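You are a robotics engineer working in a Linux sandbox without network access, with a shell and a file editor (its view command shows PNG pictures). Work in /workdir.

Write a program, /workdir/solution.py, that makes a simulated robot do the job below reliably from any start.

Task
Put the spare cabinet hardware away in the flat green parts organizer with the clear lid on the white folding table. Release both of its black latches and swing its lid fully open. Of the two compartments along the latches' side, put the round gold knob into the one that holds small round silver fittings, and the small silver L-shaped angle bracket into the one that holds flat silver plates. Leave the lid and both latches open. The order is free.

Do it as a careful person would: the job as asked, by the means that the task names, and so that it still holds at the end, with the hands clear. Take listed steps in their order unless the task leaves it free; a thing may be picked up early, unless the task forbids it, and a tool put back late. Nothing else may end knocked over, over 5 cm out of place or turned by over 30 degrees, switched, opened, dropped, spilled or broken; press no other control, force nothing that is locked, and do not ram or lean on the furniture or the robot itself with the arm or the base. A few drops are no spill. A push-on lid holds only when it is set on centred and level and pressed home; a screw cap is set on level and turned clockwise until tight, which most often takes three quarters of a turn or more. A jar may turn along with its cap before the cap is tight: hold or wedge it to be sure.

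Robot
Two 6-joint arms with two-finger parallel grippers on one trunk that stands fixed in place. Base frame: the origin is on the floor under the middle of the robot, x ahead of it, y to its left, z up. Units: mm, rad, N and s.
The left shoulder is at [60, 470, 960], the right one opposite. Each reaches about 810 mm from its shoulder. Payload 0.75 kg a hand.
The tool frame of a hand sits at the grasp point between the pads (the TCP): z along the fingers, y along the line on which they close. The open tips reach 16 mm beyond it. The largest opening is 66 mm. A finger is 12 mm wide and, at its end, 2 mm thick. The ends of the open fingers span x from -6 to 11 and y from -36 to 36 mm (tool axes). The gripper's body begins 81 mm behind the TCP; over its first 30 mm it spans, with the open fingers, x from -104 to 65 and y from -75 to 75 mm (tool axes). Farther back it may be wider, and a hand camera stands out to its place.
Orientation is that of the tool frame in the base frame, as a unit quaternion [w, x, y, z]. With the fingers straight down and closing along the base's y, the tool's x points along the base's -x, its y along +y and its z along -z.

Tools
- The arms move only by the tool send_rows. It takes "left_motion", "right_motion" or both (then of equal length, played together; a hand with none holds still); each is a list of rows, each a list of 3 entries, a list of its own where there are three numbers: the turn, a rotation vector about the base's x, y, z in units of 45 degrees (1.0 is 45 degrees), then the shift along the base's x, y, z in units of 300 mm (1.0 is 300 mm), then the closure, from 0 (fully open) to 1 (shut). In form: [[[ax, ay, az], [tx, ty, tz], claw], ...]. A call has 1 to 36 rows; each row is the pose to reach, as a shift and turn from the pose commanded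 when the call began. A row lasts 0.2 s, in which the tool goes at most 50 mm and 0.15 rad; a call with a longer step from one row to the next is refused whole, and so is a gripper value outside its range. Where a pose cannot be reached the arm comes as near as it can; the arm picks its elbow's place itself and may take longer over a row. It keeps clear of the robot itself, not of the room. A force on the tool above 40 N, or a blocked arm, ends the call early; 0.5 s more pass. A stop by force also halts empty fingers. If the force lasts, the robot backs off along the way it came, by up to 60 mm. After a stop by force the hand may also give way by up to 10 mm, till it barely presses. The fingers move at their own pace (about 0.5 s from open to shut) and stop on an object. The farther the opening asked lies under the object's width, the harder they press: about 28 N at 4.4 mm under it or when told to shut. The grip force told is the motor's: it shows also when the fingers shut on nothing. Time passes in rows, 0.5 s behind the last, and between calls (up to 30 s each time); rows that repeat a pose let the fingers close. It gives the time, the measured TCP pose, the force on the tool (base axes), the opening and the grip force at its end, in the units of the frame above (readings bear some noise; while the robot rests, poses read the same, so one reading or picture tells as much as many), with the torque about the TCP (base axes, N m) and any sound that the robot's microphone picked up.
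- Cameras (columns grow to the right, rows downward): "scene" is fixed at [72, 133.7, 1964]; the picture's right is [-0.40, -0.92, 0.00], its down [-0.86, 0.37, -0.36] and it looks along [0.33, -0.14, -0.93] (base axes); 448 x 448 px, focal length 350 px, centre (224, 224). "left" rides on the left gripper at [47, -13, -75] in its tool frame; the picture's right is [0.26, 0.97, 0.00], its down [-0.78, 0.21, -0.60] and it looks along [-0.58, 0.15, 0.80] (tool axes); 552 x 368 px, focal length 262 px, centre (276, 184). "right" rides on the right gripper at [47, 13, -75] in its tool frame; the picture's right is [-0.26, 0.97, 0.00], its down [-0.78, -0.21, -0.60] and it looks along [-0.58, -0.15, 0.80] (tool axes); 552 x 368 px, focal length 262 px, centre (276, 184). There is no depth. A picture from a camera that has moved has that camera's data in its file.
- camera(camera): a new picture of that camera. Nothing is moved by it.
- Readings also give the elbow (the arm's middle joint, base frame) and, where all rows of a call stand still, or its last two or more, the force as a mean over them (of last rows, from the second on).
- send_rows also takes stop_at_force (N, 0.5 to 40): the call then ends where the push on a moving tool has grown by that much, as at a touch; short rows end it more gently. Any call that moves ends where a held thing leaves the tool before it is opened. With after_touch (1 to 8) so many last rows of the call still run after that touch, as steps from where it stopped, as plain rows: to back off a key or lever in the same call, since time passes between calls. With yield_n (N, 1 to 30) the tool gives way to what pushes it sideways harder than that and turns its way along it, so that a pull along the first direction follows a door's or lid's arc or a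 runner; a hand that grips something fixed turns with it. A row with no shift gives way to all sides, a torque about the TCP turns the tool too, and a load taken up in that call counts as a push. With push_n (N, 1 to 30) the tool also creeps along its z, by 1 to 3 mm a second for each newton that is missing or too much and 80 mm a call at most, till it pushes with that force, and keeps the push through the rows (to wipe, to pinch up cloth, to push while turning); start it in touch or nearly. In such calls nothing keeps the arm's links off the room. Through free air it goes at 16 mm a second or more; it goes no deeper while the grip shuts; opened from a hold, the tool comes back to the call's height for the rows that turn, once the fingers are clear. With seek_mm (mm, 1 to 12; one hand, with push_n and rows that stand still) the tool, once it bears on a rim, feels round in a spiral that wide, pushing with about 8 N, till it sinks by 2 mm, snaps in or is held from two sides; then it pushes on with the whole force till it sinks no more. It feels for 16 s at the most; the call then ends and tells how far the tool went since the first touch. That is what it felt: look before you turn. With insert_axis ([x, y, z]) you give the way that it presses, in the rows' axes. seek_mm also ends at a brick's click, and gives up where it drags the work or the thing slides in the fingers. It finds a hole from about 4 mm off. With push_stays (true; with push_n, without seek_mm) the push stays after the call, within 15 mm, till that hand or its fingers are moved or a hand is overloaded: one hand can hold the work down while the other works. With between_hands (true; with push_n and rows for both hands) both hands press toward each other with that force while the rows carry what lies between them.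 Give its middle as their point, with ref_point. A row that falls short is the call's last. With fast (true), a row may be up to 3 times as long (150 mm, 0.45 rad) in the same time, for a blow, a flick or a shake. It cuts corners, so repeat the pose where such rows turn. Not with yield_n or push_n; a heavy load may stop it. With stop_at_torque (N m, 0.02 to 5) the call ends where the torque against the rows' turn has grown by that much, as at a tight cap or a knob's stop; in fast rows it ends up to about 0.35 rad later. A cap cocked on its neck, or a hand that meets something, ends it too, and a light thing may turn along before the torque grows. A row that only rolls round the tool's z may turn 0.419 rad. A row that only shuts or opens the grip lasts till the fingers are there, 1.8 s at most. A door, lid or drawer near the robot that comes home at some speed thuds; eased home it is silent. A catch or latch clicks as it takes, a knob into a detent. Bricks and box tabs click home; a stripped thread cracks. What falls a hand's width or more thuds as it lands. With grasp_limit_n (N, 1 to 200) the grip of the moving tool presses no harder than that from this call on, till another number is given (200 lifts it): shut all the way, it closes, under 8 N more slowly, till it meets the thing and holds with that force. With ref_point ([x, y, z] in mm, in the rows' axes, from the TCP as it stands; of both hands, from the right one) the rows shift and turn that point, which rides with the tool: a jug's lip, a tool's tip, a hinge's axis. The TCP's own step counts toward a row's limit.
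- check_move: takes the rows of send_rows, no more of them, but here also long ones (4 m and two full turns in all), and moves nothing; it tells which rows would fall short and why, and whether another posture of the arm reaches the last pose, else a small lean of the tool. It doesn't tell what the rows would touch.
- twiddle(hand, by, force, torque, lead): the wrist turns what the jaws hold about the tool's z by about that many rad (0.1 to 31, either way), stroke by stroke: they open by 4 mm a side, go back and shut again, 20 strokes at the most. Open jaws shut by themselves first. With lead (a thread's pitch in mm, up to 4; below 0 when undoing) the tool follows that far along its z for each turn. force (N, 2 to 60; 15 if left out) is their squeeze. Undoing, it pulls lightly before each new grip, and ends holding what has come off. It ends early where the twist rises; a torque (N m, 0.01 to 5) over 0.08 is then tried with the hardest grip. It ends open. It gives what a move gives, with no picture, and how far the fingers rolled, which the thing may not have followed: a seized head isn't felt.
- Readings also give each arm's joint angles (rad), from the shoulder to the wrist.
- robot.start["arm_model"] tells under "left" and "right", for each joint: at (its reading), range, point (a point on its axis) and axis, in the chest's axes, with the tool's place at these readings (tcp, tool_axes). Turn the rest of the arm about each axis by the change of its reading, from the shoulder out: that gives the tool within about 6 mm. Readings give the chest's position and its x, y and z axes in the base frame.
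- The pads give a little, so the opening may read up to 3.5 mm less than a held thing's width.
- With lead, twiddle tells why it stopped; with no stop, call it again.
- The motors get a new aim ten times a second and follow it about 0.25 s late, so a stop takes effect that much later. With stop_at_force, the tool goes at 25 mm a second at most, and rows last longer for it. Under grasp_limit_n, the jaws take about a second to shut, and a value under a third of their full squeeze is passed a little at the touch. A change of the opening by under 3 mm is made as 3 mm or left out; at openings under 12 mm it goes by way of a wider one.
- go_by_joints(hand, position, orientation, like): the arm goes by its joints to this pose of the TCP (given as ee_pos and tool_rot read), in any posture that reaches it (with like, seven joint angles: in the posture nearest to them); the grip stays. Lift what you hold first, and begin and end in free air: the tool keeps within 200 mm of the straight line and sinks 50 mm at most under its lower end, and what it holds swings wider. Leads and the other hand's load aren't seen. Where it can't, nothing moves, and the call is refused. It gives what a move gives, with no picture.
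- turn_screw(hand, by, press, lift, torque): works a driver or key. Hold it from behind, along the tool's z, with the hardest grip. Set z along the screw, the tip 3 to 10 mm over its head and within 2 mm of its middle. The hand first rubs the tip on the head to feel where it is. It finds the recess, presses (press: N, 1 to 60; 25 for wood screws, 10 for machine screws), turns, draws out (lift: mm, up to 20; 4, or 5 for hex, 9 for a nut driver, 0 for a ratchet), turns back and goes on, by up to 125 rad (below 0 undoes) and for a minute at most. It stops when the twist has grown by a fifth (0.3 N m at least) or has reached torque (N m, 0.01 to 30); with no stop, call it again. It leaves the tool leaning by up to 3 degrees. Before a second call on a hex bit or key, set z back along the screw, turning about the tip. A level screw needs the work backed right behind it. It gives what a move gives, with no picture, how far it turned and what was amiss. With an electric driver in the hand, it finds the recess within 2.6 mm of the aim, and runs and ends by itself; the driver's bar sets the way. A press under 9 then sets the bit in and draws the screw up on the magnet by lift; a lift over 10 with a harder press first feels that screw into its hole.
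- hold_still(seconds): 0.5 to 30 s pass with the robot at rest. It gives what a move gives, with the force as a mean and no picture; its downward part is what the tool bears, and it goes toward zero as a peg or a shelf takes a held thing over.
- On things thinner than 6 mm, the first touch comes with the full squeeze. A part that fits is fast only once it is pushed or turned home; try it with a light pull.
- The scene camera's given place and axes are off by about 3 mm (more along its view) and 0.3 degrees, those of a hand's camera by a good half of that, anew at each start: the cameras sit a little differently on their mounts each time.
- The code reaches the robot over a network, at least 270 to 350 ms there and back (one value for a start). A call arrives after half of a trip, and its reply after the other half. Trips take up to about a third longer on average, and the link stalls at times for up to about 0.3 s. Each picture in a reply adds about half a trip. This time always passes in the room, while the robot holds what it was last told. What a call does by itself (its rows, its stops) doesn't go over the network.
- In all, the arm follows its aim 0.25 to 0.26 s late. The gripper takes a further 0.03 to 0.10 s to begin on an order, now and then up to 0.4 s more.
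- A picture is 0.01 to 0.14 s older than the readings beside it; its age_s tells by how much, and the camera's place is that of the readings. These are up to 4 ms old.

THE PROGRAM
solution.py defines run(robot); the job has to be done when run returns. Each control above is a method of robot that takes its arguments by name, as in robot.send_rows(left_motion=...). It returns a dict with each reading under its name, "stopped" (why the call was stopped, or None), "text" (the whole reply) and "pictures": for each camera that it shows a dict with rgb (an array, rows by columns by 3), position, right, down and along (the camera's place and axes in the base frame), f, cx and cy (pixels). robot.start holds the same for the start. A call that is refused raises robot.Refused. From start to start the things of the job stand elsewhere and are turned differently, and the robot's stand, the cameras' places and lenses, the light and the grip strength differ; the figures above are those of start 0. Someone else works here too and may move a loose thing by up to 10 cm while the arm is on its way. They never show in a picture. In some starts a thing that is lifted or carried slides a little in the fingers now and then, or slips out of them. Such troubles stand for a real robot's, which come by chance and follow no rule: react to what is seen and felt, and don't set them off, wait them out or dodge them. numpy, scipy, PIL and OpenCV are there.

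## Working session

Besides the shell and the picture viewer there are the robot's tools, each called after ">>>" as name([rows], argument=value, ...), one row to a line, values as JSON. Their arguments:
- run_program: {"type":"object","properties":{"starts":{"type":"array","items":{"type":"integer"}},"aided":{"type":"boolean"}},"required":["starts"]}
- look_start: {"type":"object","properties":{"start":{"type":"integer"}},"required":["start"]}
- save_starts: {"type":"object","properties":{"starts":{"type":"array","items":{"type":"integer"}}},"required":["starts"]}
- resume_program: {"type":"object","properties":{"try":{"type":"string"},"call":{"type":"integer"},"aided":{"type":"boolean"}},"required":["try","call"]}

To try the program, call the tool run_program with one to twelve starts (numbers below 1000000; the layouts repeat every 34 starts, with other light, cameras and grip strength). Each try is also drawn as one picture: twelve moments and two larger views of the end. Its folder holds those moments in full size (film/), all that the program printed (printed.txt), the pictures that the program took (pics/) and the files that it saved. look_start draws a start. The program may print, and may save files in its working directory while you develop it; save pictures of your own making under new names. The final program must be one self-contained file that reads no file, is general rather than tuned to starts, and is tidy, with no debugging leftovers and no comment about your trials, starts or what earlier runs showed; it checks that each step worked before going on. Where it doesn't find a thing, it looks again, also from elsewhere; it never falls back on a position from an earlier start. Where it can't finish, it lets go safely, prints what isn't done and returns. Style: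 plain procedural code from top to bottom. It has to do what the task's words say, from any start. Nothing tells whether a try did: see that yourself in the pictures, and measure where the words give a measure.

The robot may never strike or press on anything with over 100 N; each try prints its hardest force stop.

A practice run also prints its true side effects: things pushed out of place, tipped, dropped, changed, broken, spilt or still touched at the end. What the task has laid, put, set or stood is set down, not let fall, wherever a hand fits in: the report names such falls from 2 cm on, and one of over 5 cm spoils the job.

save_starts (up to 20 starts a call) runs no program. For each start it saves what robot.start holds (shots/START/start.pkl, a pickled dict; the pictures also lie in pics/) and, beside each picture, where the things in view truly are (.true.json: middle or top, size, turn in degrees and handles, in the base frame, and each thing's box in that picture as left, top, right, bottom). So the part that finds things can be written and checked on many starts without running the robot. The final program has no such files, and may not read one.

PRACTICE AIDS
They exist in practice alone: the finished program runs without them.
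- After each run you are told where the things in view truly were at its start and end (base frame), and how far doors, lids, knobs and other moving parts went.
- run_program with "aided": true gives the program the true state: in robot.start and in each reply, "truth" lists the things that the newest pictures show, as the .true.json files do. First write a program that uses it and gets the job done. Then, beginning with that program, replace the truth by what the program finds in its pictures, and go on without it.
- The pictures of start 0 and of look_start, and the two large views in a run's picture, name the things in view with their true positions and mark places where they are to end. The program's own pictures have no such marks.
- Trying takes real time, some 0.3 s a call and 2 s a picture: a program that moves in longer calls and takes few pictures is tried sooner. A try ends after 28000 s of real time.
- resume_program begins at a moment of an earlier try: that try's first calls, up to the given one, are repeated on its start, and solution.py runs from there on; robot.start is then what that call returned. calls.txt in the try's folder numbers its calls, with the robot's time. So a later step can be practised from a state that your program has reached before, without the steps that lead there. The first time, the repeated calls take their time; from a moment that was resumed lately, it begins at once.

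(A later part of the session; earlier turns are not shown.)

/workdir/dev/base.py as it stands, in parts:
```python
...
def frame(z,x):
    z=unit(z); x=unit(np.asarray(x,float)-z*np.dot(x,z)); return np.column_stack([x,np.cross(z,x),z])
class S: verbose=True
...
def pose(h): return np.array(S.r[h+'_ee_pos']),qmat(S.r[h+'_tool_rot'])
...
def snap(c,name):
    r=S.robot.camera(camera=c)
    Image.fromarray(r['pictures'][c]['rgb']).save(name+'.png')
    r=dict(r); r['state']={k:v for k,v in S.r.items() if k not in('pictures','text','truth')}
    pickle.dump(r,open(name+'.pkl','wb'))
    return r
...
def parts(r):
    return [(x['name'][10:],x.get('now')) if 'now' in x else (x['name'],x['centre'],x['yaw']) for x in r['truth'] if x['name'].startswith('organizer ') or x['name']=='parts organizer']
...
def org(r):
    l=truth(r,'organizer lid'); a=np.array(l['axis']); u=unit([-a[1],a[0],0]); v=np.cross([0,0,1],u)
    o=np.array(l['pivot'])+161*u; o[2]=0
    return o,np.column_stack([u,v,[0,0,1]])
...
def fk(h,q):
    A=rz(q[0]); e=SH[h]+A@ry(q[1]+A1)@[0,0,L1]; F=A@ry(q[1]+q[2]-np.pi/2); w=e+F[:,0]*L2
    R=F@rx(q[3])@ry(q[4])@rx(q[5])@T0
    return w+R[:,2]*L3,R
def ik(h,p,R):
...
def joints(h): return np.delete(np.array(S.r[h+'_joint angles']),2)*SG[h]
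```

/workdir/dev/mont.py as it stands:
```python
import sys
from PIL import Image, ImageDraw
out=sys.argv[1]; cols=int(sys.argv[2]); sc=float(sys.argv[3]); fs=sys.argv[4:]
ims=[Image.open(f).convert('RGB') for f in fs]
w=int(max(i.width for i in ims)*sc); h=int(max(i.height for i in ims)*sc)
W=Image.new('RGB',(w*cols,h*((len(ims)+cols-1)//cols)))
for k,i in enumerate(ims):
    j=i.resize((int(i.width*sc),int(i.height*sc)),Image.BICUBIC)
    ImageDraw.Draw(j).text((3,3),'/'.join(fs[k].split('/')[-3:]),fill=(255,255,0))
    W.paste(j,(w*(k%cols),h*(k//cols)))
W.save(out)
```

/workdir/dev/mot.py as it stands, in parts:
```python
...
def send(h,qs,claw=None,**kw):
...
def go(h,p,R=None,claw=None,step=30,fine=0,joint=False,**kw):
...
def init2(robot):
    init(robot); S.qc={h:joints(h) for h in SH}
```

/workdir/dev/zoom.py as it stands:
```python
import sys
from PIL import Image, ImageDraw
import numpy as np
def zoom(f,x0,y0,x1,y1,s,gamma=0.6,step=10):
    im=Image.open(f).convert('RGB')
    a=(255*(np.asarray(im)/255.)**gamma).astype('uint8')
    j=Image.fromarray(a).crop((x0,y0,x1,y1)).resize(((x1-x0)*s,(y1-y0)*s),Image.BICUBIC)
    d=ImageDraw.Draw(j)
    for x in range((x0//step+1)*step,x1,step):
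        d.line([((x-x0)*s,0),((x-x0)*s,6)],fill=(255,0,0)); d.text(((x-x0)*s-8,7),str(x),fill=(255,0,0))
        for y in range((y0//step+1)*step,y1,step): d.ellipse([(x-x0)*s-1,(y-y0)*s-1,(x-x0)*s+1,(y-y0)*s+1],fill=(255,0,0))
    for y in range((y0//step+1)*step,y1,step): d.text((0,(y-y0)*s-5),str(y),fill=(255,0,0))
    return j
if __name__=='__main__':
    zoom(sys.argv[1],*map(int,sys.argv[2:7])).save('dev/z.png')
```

View /workdir/dev/z.png

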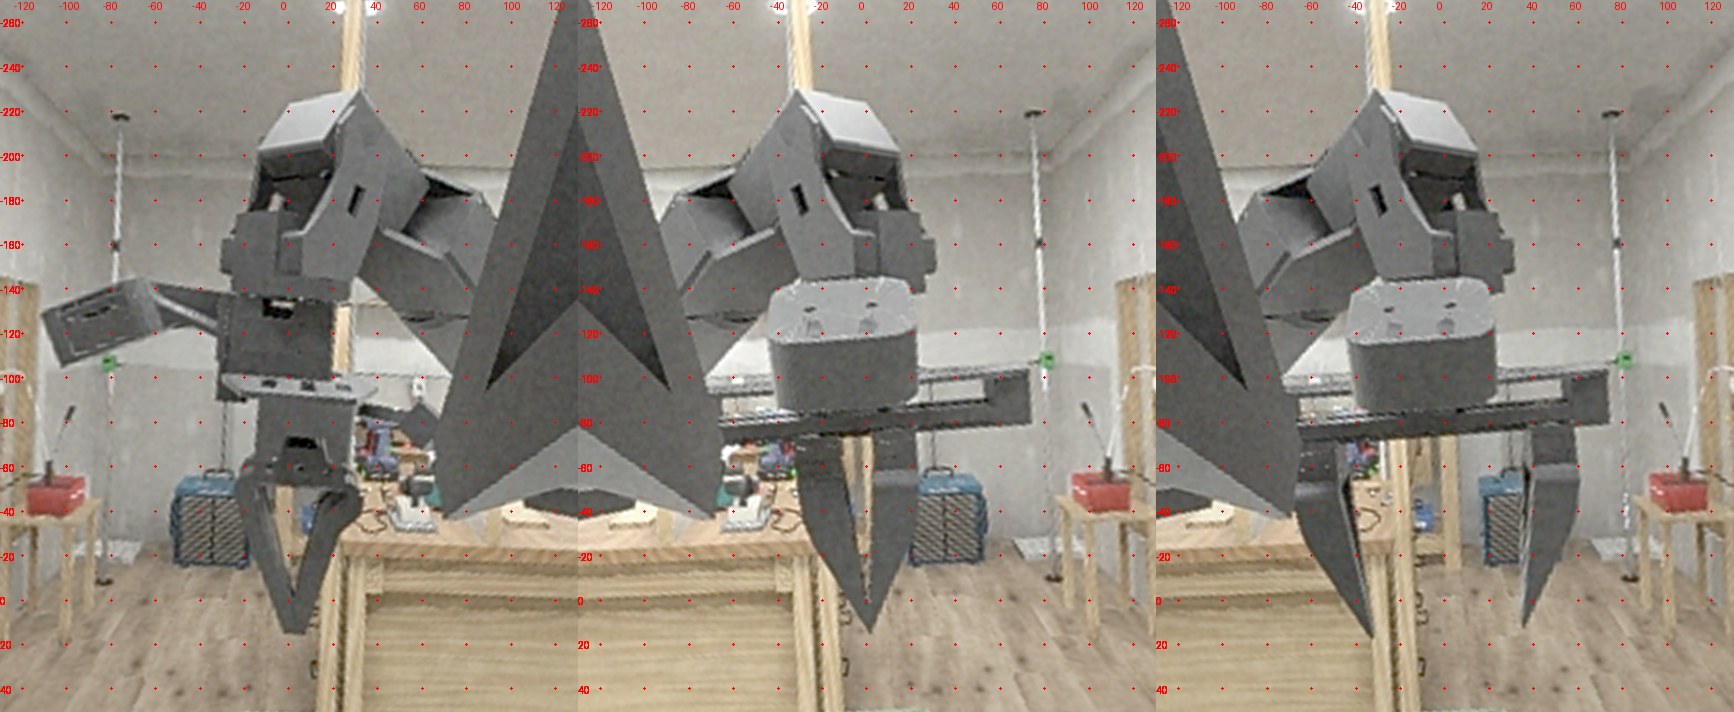

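```bash
cd /workdir; cat dev/base.py dev/mot.py > solution.py; cat >> solution.py <<'E'
def run(robot):
    init2(robot)
    o,Ro=org(robot.start); u,v,z=Ro.T
    W=lambda *p:o+Ro@np.array(p,float)
    Rr=frame([0,0,-1],u)
    go('right',[260,-300,1200],frame([0.3,0.3,-1],[-1,1,0]),joint=True)
    go('right',W(-60,50,1100),Rr,joint=True)
    go('right',W(-60,50,995),Rr)
    send('right',[S.qc['right']]*8,push_n=12,push_stays=True); print(S.r['text'])
    for vv,R in ((65,frame([0,0,-1],u)),(-65,frame([0.25,-0.1,-1],u))):
        T=lambda uu,zz:W(uu,vv,zz)-15*R[:,2]
        go('left',T(130,1025),R,claw=1,joint=True)
        go('left',T(130,990),R,step=10,fine=1)
        go('left',T(130,979),R,step=5,fine=2)
        for k,(uu,zz) in enumerate([(150,979),(160,979),(170,979),(185,976),(205,964)]):
            go('left',T(uu,zz),R,step=4)
            print(uu,parts(snap('left','l%d_%d'%(k+1,vv))))
        go('left',T(210,1025),R)
    print(S.r['text'])
    go('right',W(-60,50,1100),Rr)
    go('right',[260,-300,1200],frame([0.3,0.3,-1],[-1,1,0]),joint=True)
    print(parts(snap('scene','s1')))
    R=frame(-u*np.cos(.52)-z*np.sin(.52),v)
    if R[2,1]<0: sgn=1
    else: sgn=-1
    T=lambda uu,zz:W(uu,0,zz)-15*R[:,2]-sgn*33*R[:,1]
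    go('left',T(230,1050),R,claw=0,joint=True)
    go('left',T(190,955),R,fine=1); snap('left','t0')
    go('left',T(159,948),R,step=8,fine=1); snap('left','t1')
    for a in (4,10,20,30):
        go('left',T(-161+320*np.cos(np.radians(a)),950+320*np.sin(np.radians(a))),R,step=8)
        print(a,parts(snap('left','t%d'%a)))
    go('left',T(-161+320*np.cos(np.radians(a))+40,950+320*np.sin(np.radians(a))-10),R,step=8)
    print(a,parts(snap('left','t99')))
E
```

```text
(no output)
```

>>> run_program(starts=[1], aided=true)

```text
start 1: the program ran to its end; ended at 92 s after 56 calls; force stops 1, the hardest at 40 N; side effects: none; picture: runs/008_start1/film.png
truly, at the start (base frame, mm): organizer left latch middle [467.0, 89.0, 957.0], turned to 0.0 degrees (shut 0.0, open 60.0); organizer right latch middle [337.0, 79.0, 957.0], turned to 0.0 degrees (shut 0.0, open 60.0); organizer lid middle [414.0, -73.0, 970.0], turned to -0.0 degrees (shut 0.0, open 105.0); brass cabinet knob middle [405.0, 222.0, 893.0], turned 88.0 degrees; organizer's front right compartment top [351.0, -3.0, 884.0], turned -174.0 degrees; angle bracket middle [339.0, 206.0, 900.0], turned -102.0 degrees; green parts cup middle [370.0, 460.0, 935.0], turned -90.0 degrees; impact driver middle [430.0, -300.0, 1018.0], turned 10.0 degrees; cam fitting middle [355.0, 475.0, 890.0], turned -95.0 degrees; cam fitting middle [354.0, 446.0, 890.0], turned -88.0 degrees; twist drill bit middle [350.0, -470.0, 884.0], turned -90.0 degrees; cam fitting middle [385.0, 475.0, 890.0], turned -93.0 degrees; cam fitting middle [386.0, 444.0, 890.0], turned -93.0 degrees; impact driver chuck middle [509.0, -286.0, 1071.0], turned to 0.0 degrees (shut 0.0, open 360.0); carpenter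 pencil middle [367.0, 380.0, 883.0], turned 0.0 degrees; lid middle [600.0, -490.0, 1120.0], turned -90.0 degrees
truly, at the end (base frame, mm): organizer left latch middle [473.0, 85.0, 957.0], turned to 0.0 degrees (shut 0.0, open 60.0); organizer right latch middle [343.0, 79.0, 957.0], turned to 0.0 degrees (shut 0.0, open 60.0); organizer lid middle [415.0, -75.0, 970.0], turned to 0.0 degrees (shut 0.0, open 105.0); brass cabinet knob middle [405.0, 222.0, 893.0], turned 88.0 degrees; organizer's front right compartment top [355.0, -4.0, 884.0], turned -175.0 degrees; angle bracket middle [339.0, 206.0, 900.0], turned -102.0 degrees; organizer's front left compartment top [469.0, 2.0, 884.0], turned -175.0 degrees; impact driver middle [430.0, -300.0, 1018.0], turned 10.0 degrees; impact driver direction switch middle [441.0, -302.0, 1039.0], slid to 0.0 (shut 0.0, open 7.0); hinge mounting plate middle [444.0, 5.0, 889.0], turned -176.0 degrees; hinge mounting plate middle [494.0, 8.0, 889.0], turned -176.0 degrees; parts organizer middle [415.0, -73.0, 916.0], turned -177.0 degrees; hinge mounting plate middle [446.0, -48.0, 889.0], turned -176.0 degrees; impact driver trigger middle [463.0, -294.0, 1025.0], slid to -0.0 (shut 0.0, open 8.0); cam fitting middle [382.0, -70.0, 890.0], turned 179.0 degrees; cam fitting middle [367.0, -71.0, 890.0], turned -144.0 degrees
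truly, parts that move: organizer left latch turns from 0 (shut) to 60 (open) degrees: 0 at the start, 0 to 0.1 on the way, 0 at the end; organizer right latch turns from 0 (shut) to 60 (open) degrees: 0 at the start, 0 to 0.1 on the way, 0 at the end; organizer lid turns from 0 (shut) to 105 (open) degrees: -0 at the start, -0 to 0.1 on the way, 0 at the end; impact driver chuck turns from 0 (shut) to 360 (open) degrees: 0 at the start, 0 to 0 on the way, 0 at the end; impact driver direction switch slides from 0 (shut) to 7 (open) mm: 0 at the start, 0 to 0 on the way, 0 at the end; impact driver trigger slides from 0 (shut) to 8 (open) mm: -0 at the start, -0 to -0 on the way, -0 at the end
8.] err [-0.1 -5.3 15.4] F [8.5, -10.2, 5.2] w 0.0
205 [('left latch', 0.1), ('right latch', 0.0), ('lid', -0.0), ('parts organizer', [409.0, -48.0, 916.0], -176.0)]
left to [ 461.  142. 1039.] err [ 1.3 -1.8  6.4] F [-17.3, 14.3, -9.4] w 0.0
t: 59.6
left_ee_pos: [462.6, 140.3, 1045.9]
left_tool_rot: [0.13, 0.681, 0.719, 0.047]
left_force: [-17.3, 14.3, -9.4]
left_torque: [-0.1, -0.23, 0.0]
left_width: 0.0
left_grip_force: 0.1
left_joint angles: [0.717, 0.389, 0.0, 1.105, -0.086, 1.384, -0.794]
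left_elbow: [187.0, 359.2, 1215.1]
right_ee_pos: [365.1, -129.1, 990.7]
right_tool_rot: [-0.001, 0.671, 0.741, 0.008]
right_force: [-0.7, -0.3, 0.3]
right_torque: [0.02, 0.03, 0.02]
right_width: 65.9
right_grip_force: 0.1
right_joint angles: [0.84, 0.34, 0.0, 1.339, 0.002, 1.447, 2.311]
right_elbow: [163.9, -354.0, 1223.0]
left joints allow a turn about the tool's z of: [2.269, -3.84]
chest position: [-0.1, -0.0, 960.0]
chest axes: [[1.0, 0.0, 0.0], [0.0, 1.0, 0.0], [0.0, 0.0, 1.0]]
stops so far: 1, the hardest at 40 N
right to [ 369. -137. 1100.] err [-3.   9.1  8.3] F [-15.9, -16.5, -12.6] w 65.9
right to [ 260. -300. 1200.] err [-6.7  7.5 10.1] F [6.0, 6.9, 12.2] w 65.9
[('left latch', 0.0), ('right latch', 0.0), ('lid', -0.0), ('parts organizer', [409.0, -48.0, 916.0], -176.0)]
left to [ 399.  153. 1086.] err [ 1.  -1.3  6.4] F [15.8, -7.5, 4.0] w 65.9
left to [402. 113. 991.] err [ 0.1 -0.1  3.9] [-1.1 -2.5 -0.3] F [2.9, -4.4, 5.4] w 65.9
left to [404.  82. 984.] err [ 5.8 -4.1 10.7] [ 2.1 -4.7  8.9] F [2.1, -3.1, 6.4] w 65.9
left to [ 404.   81. 1008.] err [ 3.1 -1.4 -2.3] F [-0.7, -0.7, -14.8] w 65.9
4 [('left latch', 0.0), ('right latch', 0.0), ('lid', 0.1), ('parts organizer', [412.0, -74.0, 921.0], -176.0)]
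left to [ 404.   77. 1042.] err [ 6.1  1.  -4.8] F [-0.1, -2.0, -15.1] w 65.9
10 [('left latch', 0.0), ('right latch', 0.0), ('lid', 0.1), ('parts organizer', [414.0, -71.0, 936.0], -177.0)]
left to [ 405.   63. 1096.] err [ 1.8 -3.8 -6.2] F [0.2, -0.2, -16.6] w 65.9
20 [('left latch', 0.0), ('right latch', 0.0), ('lid', 0.1), ('parts organizer', [413.0, -78.0, 962.0], -177.0)]
left to [ 407.   39. 1146.] err [ 1.5 -3.7 -1.6] F [-17.5, 12.7, -14.5] w 65.9
30 [('left latch', 0.0), ('right latch', 0.0), ('lid', 0.1), ('parts organizer', [414.0, -86.0, 988.0], -177.0)]
left to [ 404.   79. 1136.] err [ 2.2 -2.7  4.6] F [16.7, -11.6, 6.6] w 65.9
30 [('left latch', 0.0), ('right latch', 0.0), ('lid', 0.0), ('parts organizer', [415.0, -73.0, 916.0], -177.0)]
```

```bash
cd /workdir; grep -v "^left_\|^chest\|right_[jtewg][oolir]" runs/008*/printed.txt | head -36 | cut -c1-220
```

```text
right to [ 260. -300. 1200.] err [-3.8  0.   3.1] F [6.5, 3.2, 7.7] w 65.9
right to [ 369. -137. 1100.] err [-2.1 -0.9  0.6] F [-15.2, -17.8, -15.0] w 65.9
right to [ 369. -137.  995.] err [-0.7  0.1 -3.4] F [2.5, 2.4, 11.2] w 65.9
t: 10.2
right_ee_pos: [369.0, -136.6, 990.9]
right_force: [5.3, 5.6, 18.7]
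right_mean force: [7.05, 8.26, 18.07]
right_still pressing with: 12
right joints allow a turn about the tool's z of: [0.698, -5.236]
left to [ 341.   52. 1040.] err [-1.  -3.2 -1.9] F [-13.9, 22.1, -10.3] w 0.0
left to [ 341.   52. 1005.] err [ 0.8  0.  -6. ] [-0.2  0.3 -0.8] F [-2.5, 2.8, -9.8] w 0.0
left to [341.  52. 994.] err [ 0.2 -0.4 -0.3] F [13.5, -19.8, 6.1] w 0.0
left to [339.  72. 994.] err [-2.1 -7.1 -2.1] F [15.2, -27.5, 3.3] w 0.0
150 [('left latch', 0.0), ('right latch', 0.1), ('lid', -0.0), ('parts organizer', [413.0, -67.0, 916.0], -176.0)]
stopped in row 5 (left hand): the force on the tool passed its limit at 40 N (the readings are from after the stop); the commanded pose is now the measured one
left to [339.  82. 994.] err [-5.4 -9.5 -1. ] F [-5.7, 9.2, -4.3] w 0.0
160 [('left latch', 0.0), ('right latch', 0.0), ('lid', -0.0), ('parts organizer', [410.0, -60.0, 916.0], -176.0)]
left to [338.  92. 994.] err [ 1.  -2.2  3.8] F [14.0, -20.5, 5.6] w 0.0
170 [('left latch', 0.0), ('right latch', 0.0), ('lid', -0.0), ('parts organizer', [408.0, -53.0, 916.0], -177.0)]
left to [337. 107. 991.] err [ 1.6 -4.4  5.3] F [12.2, -18.4, 4.8] w 0.0
185 [('left latch', 0.0), ('right latch', 0.0), ('lid', -0.0), ('parts organizer', [408.0, -53.0, 916.0], -177.0)]
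left to [336. 127. 979.] err [ 0.1 -1.8  9.5] F [9.9, -13.4, 4.5] w 0.0
205 [('left latch', 0.0), ('right latch', 0.0), ('lid', -0.0), ('parts organizer', [408.0, -54.0, 916.0], -177.0)]
left to [ 335.  132. 1040.] err [-0.1 -2.4  9.1] F [-1.9, 0.2, -9.2] w 0.0
left to [ 467.   62. 1039.] err [ 0.5 -1.6  5.8] F [-22.3, 24.3, -12.4] w 0.0
left to [ 467.   62. 1004.] err [ 2.  -1.3 -1.5] [-0.3  0.7 -1.1] F [16.4, -18.7, 3.1] w 0.0
left to [467.  62. 993.] err [ 2.2 -0.6  0.2] [ 0.3  1.1 -0.5] [-0.7  0.8 -0.4] F [9.4, -9.8, 0.2] w 0.0
left to [466.  82. 993.] err [ 1.9 -2.4 -0.4] F [21.1, -22.2, 6.4] w 0.0
150 [('left latch', 0.0), ('right latch', 0.0), ('lid', -0.0), ('parts organizer', [408.0, -54.0, 916.0], -177.0)]
left to [465.  92. 993.] err [ 1.5 -3.3  0.5] F [20.0, -22.4, 5.7] w 0.0
160 [('left latch', 0.0), ('right latch', 0.0), ('lid', -0.0), ('parts organizer', [408.0, -54.0, 916.0], -177.0)]
left to [464. 102. 993.] err [ 1.9 -2.   1.6] F [19.9, -19.8, 6.1] w 0.0
170 [('left latch', 0.0), ('right latch', 0.0), ('lid', -0.0), ('parts organizer', [409.0, -47.0, 916.0], -176.0)]
left to [463. 117. 990.] err [ 0.3 -2.9  4.4] F [17.2, -17.7, 5.4] w 0.0
185 [('left latch', 0.0), ('right latch', 0.0), ('lid', -0.0), ('parts organizer', [409.0, -47.0, 916.0], -176.0)]
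left to [462. 137. 978.] err [-0.1 -5.3 15.4] F [8.5, -10.2, 5.2] w 0.0
```

```bash
cd /workdir; d=runs/008_start1; python3 - <<'E'
import sys; sys.path.insert(0,'dev')
from zoom import *
d='runs/008_start1/'
W=Image.new('RGB',(552*3,368*3*2))
W.paste(zoom(d+'t0.png',0,0,552,368,3,step=20),(0,0)); W.paste(zoom('runs/003_start1/a2.png',0,60,552,330,3,step=20),(0,368*3)); W.crop((0,0,1656,1920)).save('dev/z.png')
E
```

```text
(no output)
```

View /workdir/dev/z.png

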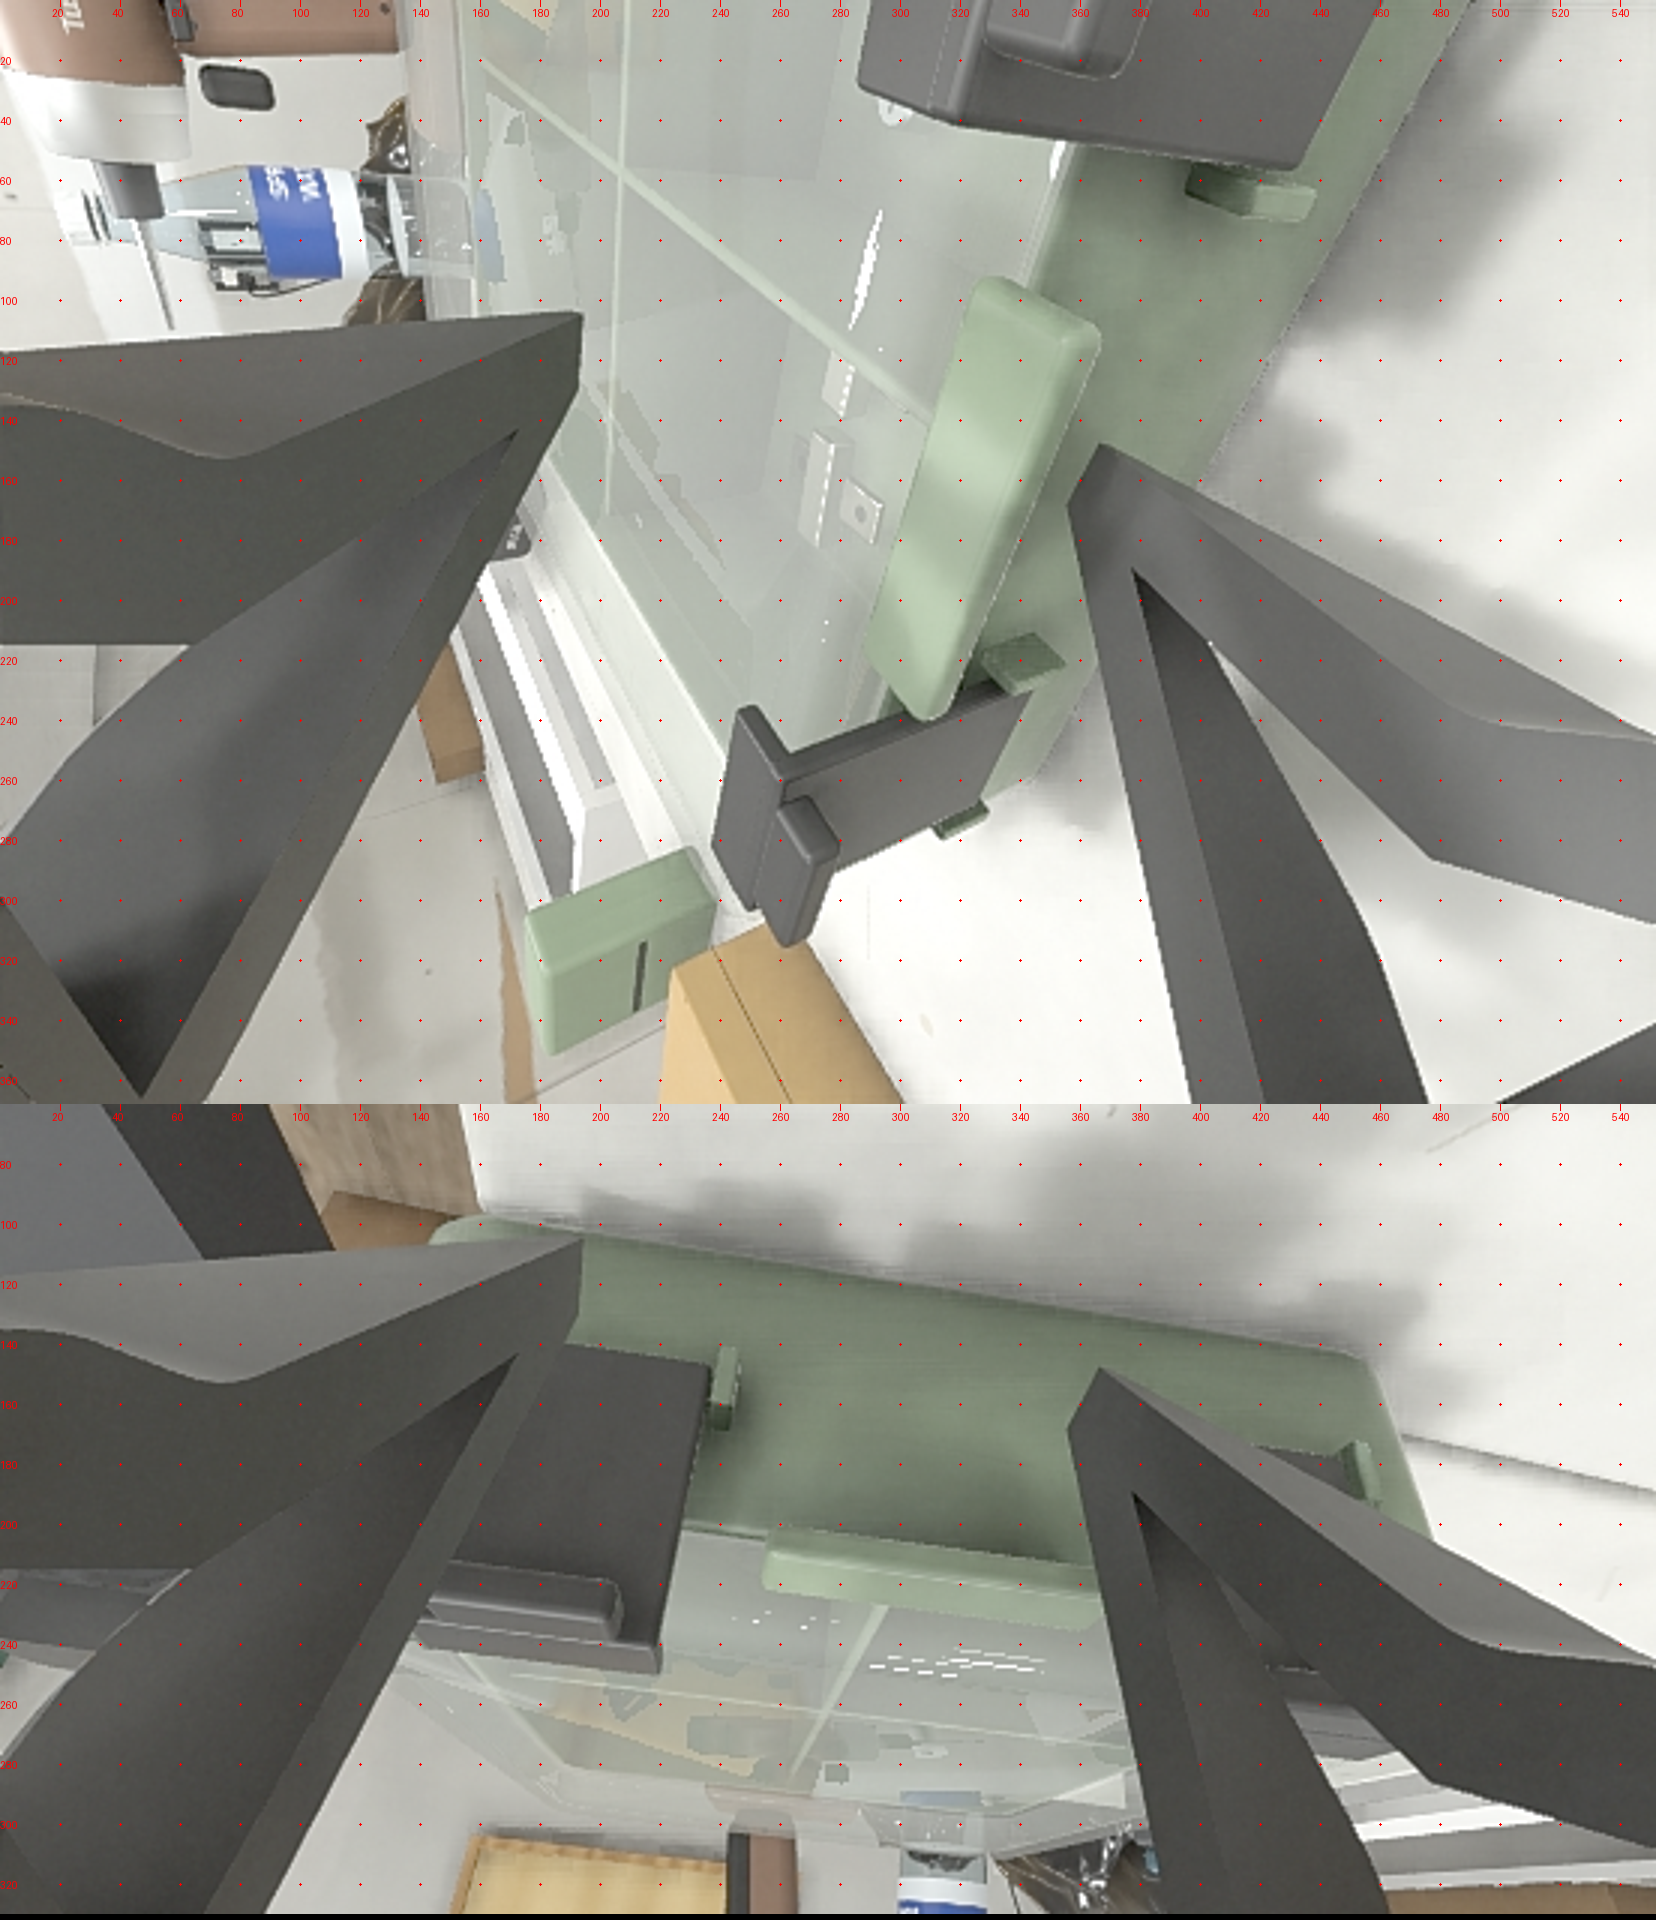

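```bash
cd /workdir; cat dev/base.py dev/mot.py > solution.py; cat >> solution.py <<'E'
def run(robot):
    init2(robot)
    o,Ro=org(robot.start); u,v,z=Ro.T
    W=lambda *p:o+Ro@np.array(p,float)
    Rr=frame([0,0,-1],u)
    S.verbose=False
    go('right',[260,-300,1200],frame([0.3,0.3,-1],[-1,1,0]),joint=True)
    go('right',W(-60,50,1100),Rr,joint=True)
    go('right',W(-60,50,995),Rr)
    send('right',[S.qc['right']]*8,push_n=14,push_stays=True)
    vv=65;R=frame([0,0,-1],u)
    go('left',W(165,vv,1040),R,claw=0.1,joint=True)
    S.verbose=True
    go('left',W(165,vv,1000),R,step=10,fine=1)
    go('left',W(165,vv,980),R,step=5,fine=2); snap('left','p0')
    send('left',[S.qc['left']]*3,claw=1); print(S.r['left_width'])
    for a in (3,6,9,12,15,20,30,45,58):
        c,s=np.cos(np.radians(a)),np.sin(np.radians(a))
        go('left',W(157.7+7*c+55*s,vv,925+55*c-7*s),Rot.from_rotvec(v*np.radians(a)*0.4).as_matrix()@R,step=2)
        print(a,S.r['right_force'],S.r['right_ee_pos'],parts(snap('left','p%d'%a)))
        if S.r['stopped']: break
    send('left',[S.qc['left']]*3,claw=0.1)
    go('left',W(200,vv,1040),R,step=10)
    print(parts(snap('left','p99')))
E
```

```text
(no output)
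```

>>> run_program(starts=[1], aided=true)

```text
start 1: the program ran to its end; ended at 50 s after 29 calls; force stops 0; side effects: organizer lid is still touched; picture: runs/009_start1/film.png
truly, at the start (base frame, mm): organizer left latch middle [467.0, 89.0, 957.0], turned to 0.0 degrees (shut 0.0, open 60.0); organizer right latch middle [337.0, 79.0, 957.0], turned to 0.0 degrees (shut 0.0, open 60.0); organizer lid middle [414.0, -73.0, 970.0], turned to -0.0 degrees (shut 0.0, open 105.0); brass cabinet knob middle [405.0, 222.0, 893.0], turned 88.0 degrees; organizer's front right compartment top [351.0, -3.0, 884.0], turned -174.0 degrees; angle bracket middle [339.0, 206.0, 900.0], turned -102.0 degrees; green parts cup middle [370.0, 460.0, 935.0], turned -90.0 degrees; impact driver middle [430.0, -300.0, 1018.0], turned 10.0 degrees; cam fitting middle [355.0, 475.0, 890.0], turned -95.0 degrees; cam fitting middle [354.0, 446.0, 890.0], turned -88.0 degrees; twist drill bit middle [350.0, -470.0, 884.0], turned -90.0 degrees; cam fitting middle [385.0, 475.0, 890.0], turned -93.0 degrees; cam fitting middle [386.0, 444.0, 890.0], turned -93.0 degrees; impact driver chuck middle [509.0, -286.0, 1071.0], turned to 0.0 degrees (shut 0.0, open 360.0); carpenter pencil middle [367.0, 380.0, 883.0], turned 0.0 degrees; lid middle [600.0, -490.0, 1120.0], turned -90.0 degrees
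truly, at the end (base frame, mm): organizer left latch middle [460.0, 99.0, 957.0], turned to 0.0 degrees (shut 0.0, open 60.0); organizer right latch middle [331.0, 87.0, 957.0], turned to 0.0 degrees (shut 0.0, open 60.0); organizer lid middle [410.0, -64.0, 970.0], turned to -0.0 degrees (shut 0.0, open 105.0); brass cabinet knob middle [405.0, 222.0, 893.0], turned 88.0 degrees; organizer's front right compartment top [346.0, 5.0, 884.0], turned -173.0 degrees; angle bracket middle [339.0, 206.0, 900.0], turned -102.0 degrees; organizer's front left compartment top [460.0, 15.0, 884.0], turned -173.0 degrees; fluted dowel middle [381.0, -116.0, 889.0], turned -171.0 degrees; fluted dowel middle [334.0, -121.0, 889.0], turned -178.0 degrees; fluted dowel middle [386.0, -178.0, 889.0], turned -170.0 degrees; fluted dowel middle [340.0, -181.0, 889.0], turned -177.0 degrees; parts organizer middle [410.0, -62.0, 916.0], turned -175.0 degrees; cam fitting middle [374.0, -23.0, 890.0], turned -180.0 degrees; cam fitting middle [325.0, -28.0, 890.0], turned -176.0 degrees; door damper middle [476.0, -107.0, 891.0], turned -172.0 degrees; door damper middle [481.0, -170.0, 891.0], turned -173.0 degrees
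truly, parts that move: organizer left latch turns from 0 (shut) to 60 (open) degrees: 0 at the start, 0 to 0 on the way, 0 at the end; organizer right latch turns from 0 (shut) to 60 (open) degrees: 0 at the start, 0 to 0.2 on the way, 0 at the end; organizer lid turns from 0 (shut) to 105 (open) degrees: -0 at the start, -0 to -0 on the way, -0 at the end; impact driver chuck turns from 0 (shut) to 360 (open) degrees: 0 at the start, 0 to 0 on the way, 0 at the end
left to [ 338.   87. 1000.] err [-1.2 -0.5 -4. ] [0.  0.7 0.6] F [-1.5, 1.8, -8.4] w 58.8
left to [338.  87. 980.] err [ 0.4  0.7 -0.8] F [2.1, -4.2, 11.5] w 58.8
39.6
left to [338.  89. 980.] err [-0.3 -1.9 -3.3] F [15.0, -23.0, 4.0] w 39.6
3 [3.1, 3.6, 20.8] [369.4, -136.4, 990.5] [('left latch', 0.0), ('right latch', 0.1), ('lid', -0.0), ('parts organizer', [415.0, -71.0, 916.0], -176.0)]
left to [338.  92. 979.] err [-0.7 -4.  -2.7] F [17.0, -25.7, 4.2] w 39.6
6 [2.8, 4.0, 21.0] [369.3, -136.0, 990.6] [('left latch', 0.0), ('right latch', 0.1), ('lid', -0.0), ('parts organizer', [414.0, -70.0, 916.0], -176.0)]
left to [338.  95. 978.] err [-1.5 -5.6 -1.9] F [15.8, -26.9, 4.1] w 39.6
9 [3.8, 5.1, 19.9] [368.9, -135.1, 990.6] [('left latch', 0.0), ('right latch', 0.1), ('lid', -0.0), ('parts organizer', [414.0, -69.0, 916.0], -176.0)]
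left to [338.  98. 977.] err [-2.5 -6.6 -1.2] F [15.5, -29.2, 2.2] w 39.6
12 [2.6, 5.3, 20.9] [368.2, -133.6, 990.5] [('left latch', 0.0), ('right latch', 0.1), ('lid', -0.0), ('parts organizer', [413.0, -68.0, 916.0], -175.0)]
left to [337. 100. 976.] err [-3.6 -7.7 -0.2] F [16.1, -28.6, 3.8] w 38.9
15 [2.4, 4.5, 17.5] [368.0, -132.5, 990.4] [('left latch', 0.0), ('right latch', 0.1), ('lid', -0.0), ('parts organizer', [412.0, -66.0, 916.0], -175.0)]
left to [337. 105. 974.] err [ -3.7 -10.6   1.7] F [15.5, -29.8, 4.5] w 38.5
20 [3.8, 8.1, 21.7] [367.4, -131.7, 990.5] [('left latch', 0.0), ('right latch', 0.1), ('lid', -0.0), ('parts organizer', [412.0, -65.0, 916.0], -175.0)]
left to [337. 113. 969.] err [ -6.8 -13.3   6.6] F [15.2, -33.0, 6.1] w 38.5
30 [4.0, 11.7, 21.6] [364.8, -127.6, 990.5] [('left latch', 0.0), ('right latch', 0.2), ('lid', -0.0), ('parts organizer', [409.0, -60.0, 916.0], -175.0)]
stopped in row 9 (left hand): the held thing left the tool; the commanded pose is now the measured one
left to [336. 123. 959.] err [ -5.8 -14.3  10.1] F [-4.9, 4.5, 0.6] w 23.7
45 [4.7, 11.6, 23.5] [365.6, -128.7, 990.2] [('left latch', 0.0), ('right latch', 0.0), ('lid', -0.0), ('parts organizer', [409.0, -61.0, 916.0], -175.0)]
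left to [ 336.  122. 1040.] err [ 0.9 -1.1  8. ] F [-12.2, 16.1, -9.2] w 59.6
[('left latch', 0.0), ('right latch', 0.0), ('lid', -0.0), ('parts organizer', [410.0, -62.0, 916.0], -175.0)]
```

```bash
cd /workdir; head -12 runs/009*/printed.txt | cut -c1-220
```

```text
left to [ 338.   87. 1000.] err [-1.2 -0.5 -4. ] [0.  0.7 0.6] F [-1.5, 1.8, -8.4] w 58.8
left to [338.  87. 980.] err [ 0.4  0.7 -0.8] F [2.1, -4.2, 11.5] w 58.8
39.6
left to [338.  89. 980.] err [-0.3 -1.9 -3.3] F [15.0, -23.0, 4.0] w 39.6
3 [3.1, 3.6, 20.8] [369.4, -136.4, 990.5] [('left latch', 0.0), ('right latch', 0.1), ('lid', -0.0), ('parts organizer', [415.0, -71.0, 916.0], -176.0)]
left to [338.  92. 979.] err [-0.7 -4.  -2.7] F [17.0, -25.7, 4.2] w 39.6
6 [2.8, 4.0, 21.0] [369.3, -136.0, 990.6] [('left latch', 0.0), ('right latch', 0.1), ('lid', -0.0), ('parts organizer', [414.0, -70.0, 916.0], -176.0)]
left to [338.  95. 978.] err [-1.5 -5.6 -1.9] F [15.8, -26.9, 4.1] w 39.6
9 [3.8, 5.1, 19.9] [368.9, -135.1, 990.6] [('left latch', 0.0), ('right latch', 0.1), ('lid', -0.0), ('parts organizer', [414.0, -69.0, 916.0], -176.0)]
left to [338.  98. 977.] err [-2.5 -6.6 -1.2] F [15.5, -29.2, 2.2] w 39.6
12 [2.6, 5.3, 20.9] [368.2, -133.6, 990.5] [('left latch', 0.0), ('right latch', 0.1), ('lid', -0.0), ('parts organizer', [413.0, -68.0, 916.0], -175.0)]
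left to [337. 100. 976.] err [-3.6 -7.7 -0.2] F [16.1, -28.6, 3.8] w 38.9
```

```bash
cd /workdir; d=runs/009_start1; python3 dev/mont.py dev/m.png 2 1.5 $d/p0.png $d/p3.png $d/p30.png $d/p99.png
cat >> dev/base.py <<'E'
def jac(h,q):
    p,R=fk(h,q); J=np.zeros((6,6))
    for i in range(6):
        d=np.zeros(6); d[i]=1e-5; a,b=fk(h,q+d); J[:3,i]=(a-p)/1e-5/1000; J[3:,i]=Rot.from_matrix(b@R.T).as_rotvec()/1e-5
    return J
E
python3 - <<'E'
import sys,glob; sys.path.insert(0,'dev')
from base import *
for f in ['runs/009_start1/p%d.pkl'%a for a in (0,3,6,9,12,15,20,30)]+['runs/005_start1/l%d.pkl'%a for a in (0,1,4,8,9)]:
    st=pickle.load(open(f,'rb'))['state']; S.r=st
    print(f[5:],*[jac(h,joints(h)).T@np.r_[st[h+'_force'],st[h+'_torque']] for h in ('left','right')])
E
```

```text
009_start1/p0.pkl [-0.33 -5.   -4.15 -0.   -0.57 -0.04] [ 0.04 -9.2  -7.67 -0.2  -1.28  0.04]
009_start1/p3.pkl [-0.69 -1.04 -7.29 -0.28 -5.08  0.01] [ 0.04 -9.17 -7.17 -0.15 -0.81  0.04]
009_start1/p6.pkl [-0.87 -0.89 -8.08 -0.66 -5.57  0.21] [ 0.31 -9.18 -7.18 -0.04 -0.76 -0.01]
009_start1/p9.pkl [-1.49 -0.97 -8.37 -0.8  -5.75  0.04] [ 0.36 -8.5  -7.08  0.11 -0.93 -0.06]
009_start1/p12.pkl [-2.24 -0.23 -8.48 -1.1  -6.25  0.06] [ 0.86 -8.87 -7.12  0.36 -0.7  -0.1 ]
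009_start1/p15.pkl [-1.98 -0.97 -9.06 -0.68 -6.23  0.23] [ 0.73 -7.61 -6.2   0.34 -0.81 -0.15]
009_start1/p20.pkl [-2.51 -1.37 -9.66 -1.07 -6.39  0.19] [ 1.36 -9.06 -7.96  0.71 -1.2  -0.15]
009_start1/p30.pkl [ -3.48  -1.83 -10.87  -1.92  -6.53   0.17] [ 2.3  -9.1  -8.76  1.02 -1.94 -0.09]
005_start1/l0.pkl [ 0.48  3.48  7.23  0.18  5.17 -0.01] [-0.16  0.18 -0.13 -0.13 -0.17 -0.01]
005_start1/l1.pkl [ -1.05  -8.91 -11.35  -0.25  -5.27  -0.  ] [ 0.21 -0.27 -0.29  0.17  0.06 -0.04]
005_start1/l4.pkl [ -1.41  -8.11 -10.83  -0.33  -4.58   0.09] [ 0.26  0.11  0.06  0.2  -0.07 -0.  ]
005_start1/l8.pkl [ -2.18  -9.24 -12.5   -0.71  -4.69   0.06] [-0.01 -0.23 -0.08 -0.    0.15  0.01]
005_start1/l9.pkl [-0.24  2.17  6.26 -0.15  3.7   0.07] [-0.05 -0.12 -0.18 -0.08  0.01 -0.02]
```

View /workdir/dev/m.png

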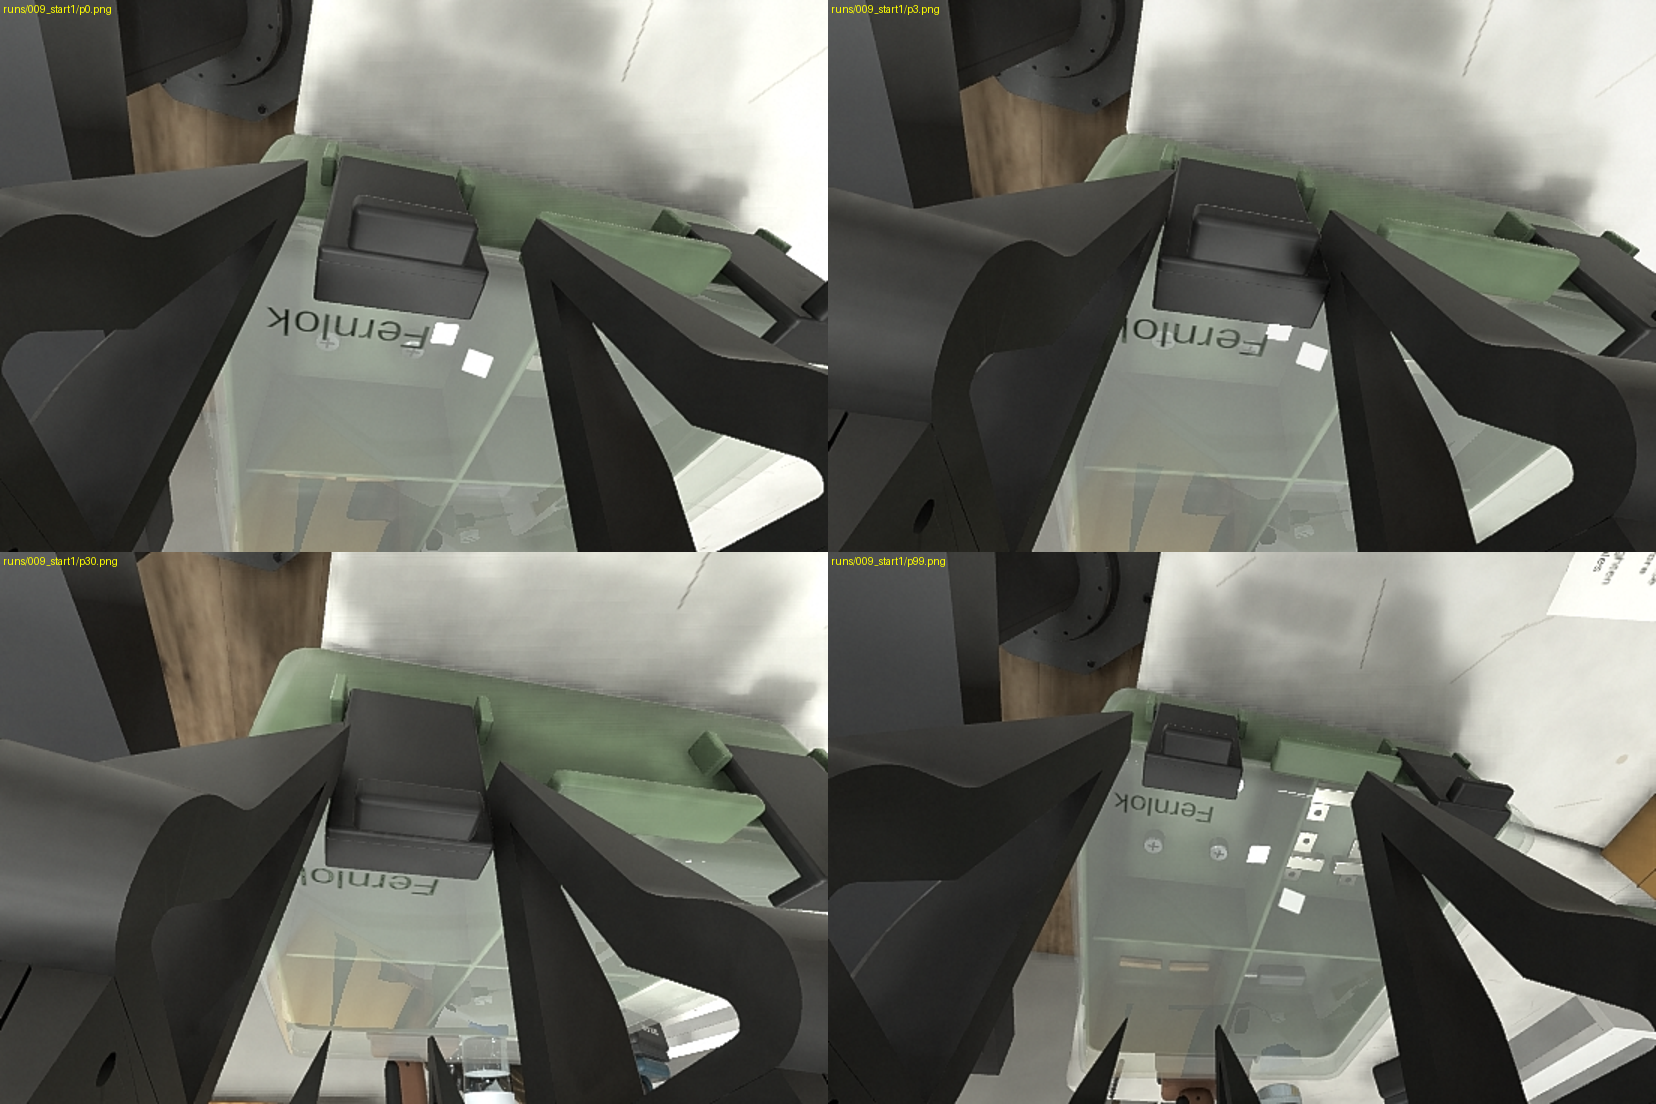

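```bash
cd /workdir; cat dev/base.py dev/mot.py > solution.py; cat >> solution.py <<'E'
def run(robot):
    init2(robot)
    o,Ro=org(robot.start); u,v,z=Ro.T
    W=lambda *p:o+Ro@np.array(p,float)
    Rr=frame([0,0,-1],u)
    S.verbose=False
    go('right',[260,-300,1200],frame([0.3,0.3,-1],[-1,1,0]),joint=True)
    go('right',W(-60,50,1100),Rr,joint=True)
    go('right',W(-60,50,995),Rr)
    send('right',[S.qc['right']]*8,push_n=16,push_stays=True)
    vv=65;R=frame(-z-0.7*u,u); T=lambda uu,zz:W(uu,vv,zz)-15*R[:,2]
    go('left',T(185,1010),R,claw=0.15,joint=True)
    S.verbose=True
    go('left',T(166,980),R,step=10,fine=1)
    go('left',T(153,964),R,step=5,fine=1); snap('left','p0')
    send('left',[S.qc['left']]*3,claw=1); print(S.r['left_width'],S.r['left_grip_force'])
    p0,R0=S.cmd['left']; w=p0-200*R0[:,2]
    for a in (2,4,6,8,10,12,14,16,19,22,25):
        R1=Rot.from_rotvec(-v*np.radians(a)).as_matrix()@R0
        send('left',[ik('left',w+200*R1[:,2],R1)])
        print(a,pose('left')[0],S.r['left_force'],S.r['left_width'],S.r['right_force'],S.r['right_ee_pos'],parts(snap('left','p%d'%a)) if a%4==0 else '')
        if S.r['stopped']: break
    send('left',[S.qc['left']]*3,claw=0.1)
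    go('left',W(200,vv,1040),R,step=10)
    print(parts(snap('left','p99')))
E
```

```text
(no output)
```

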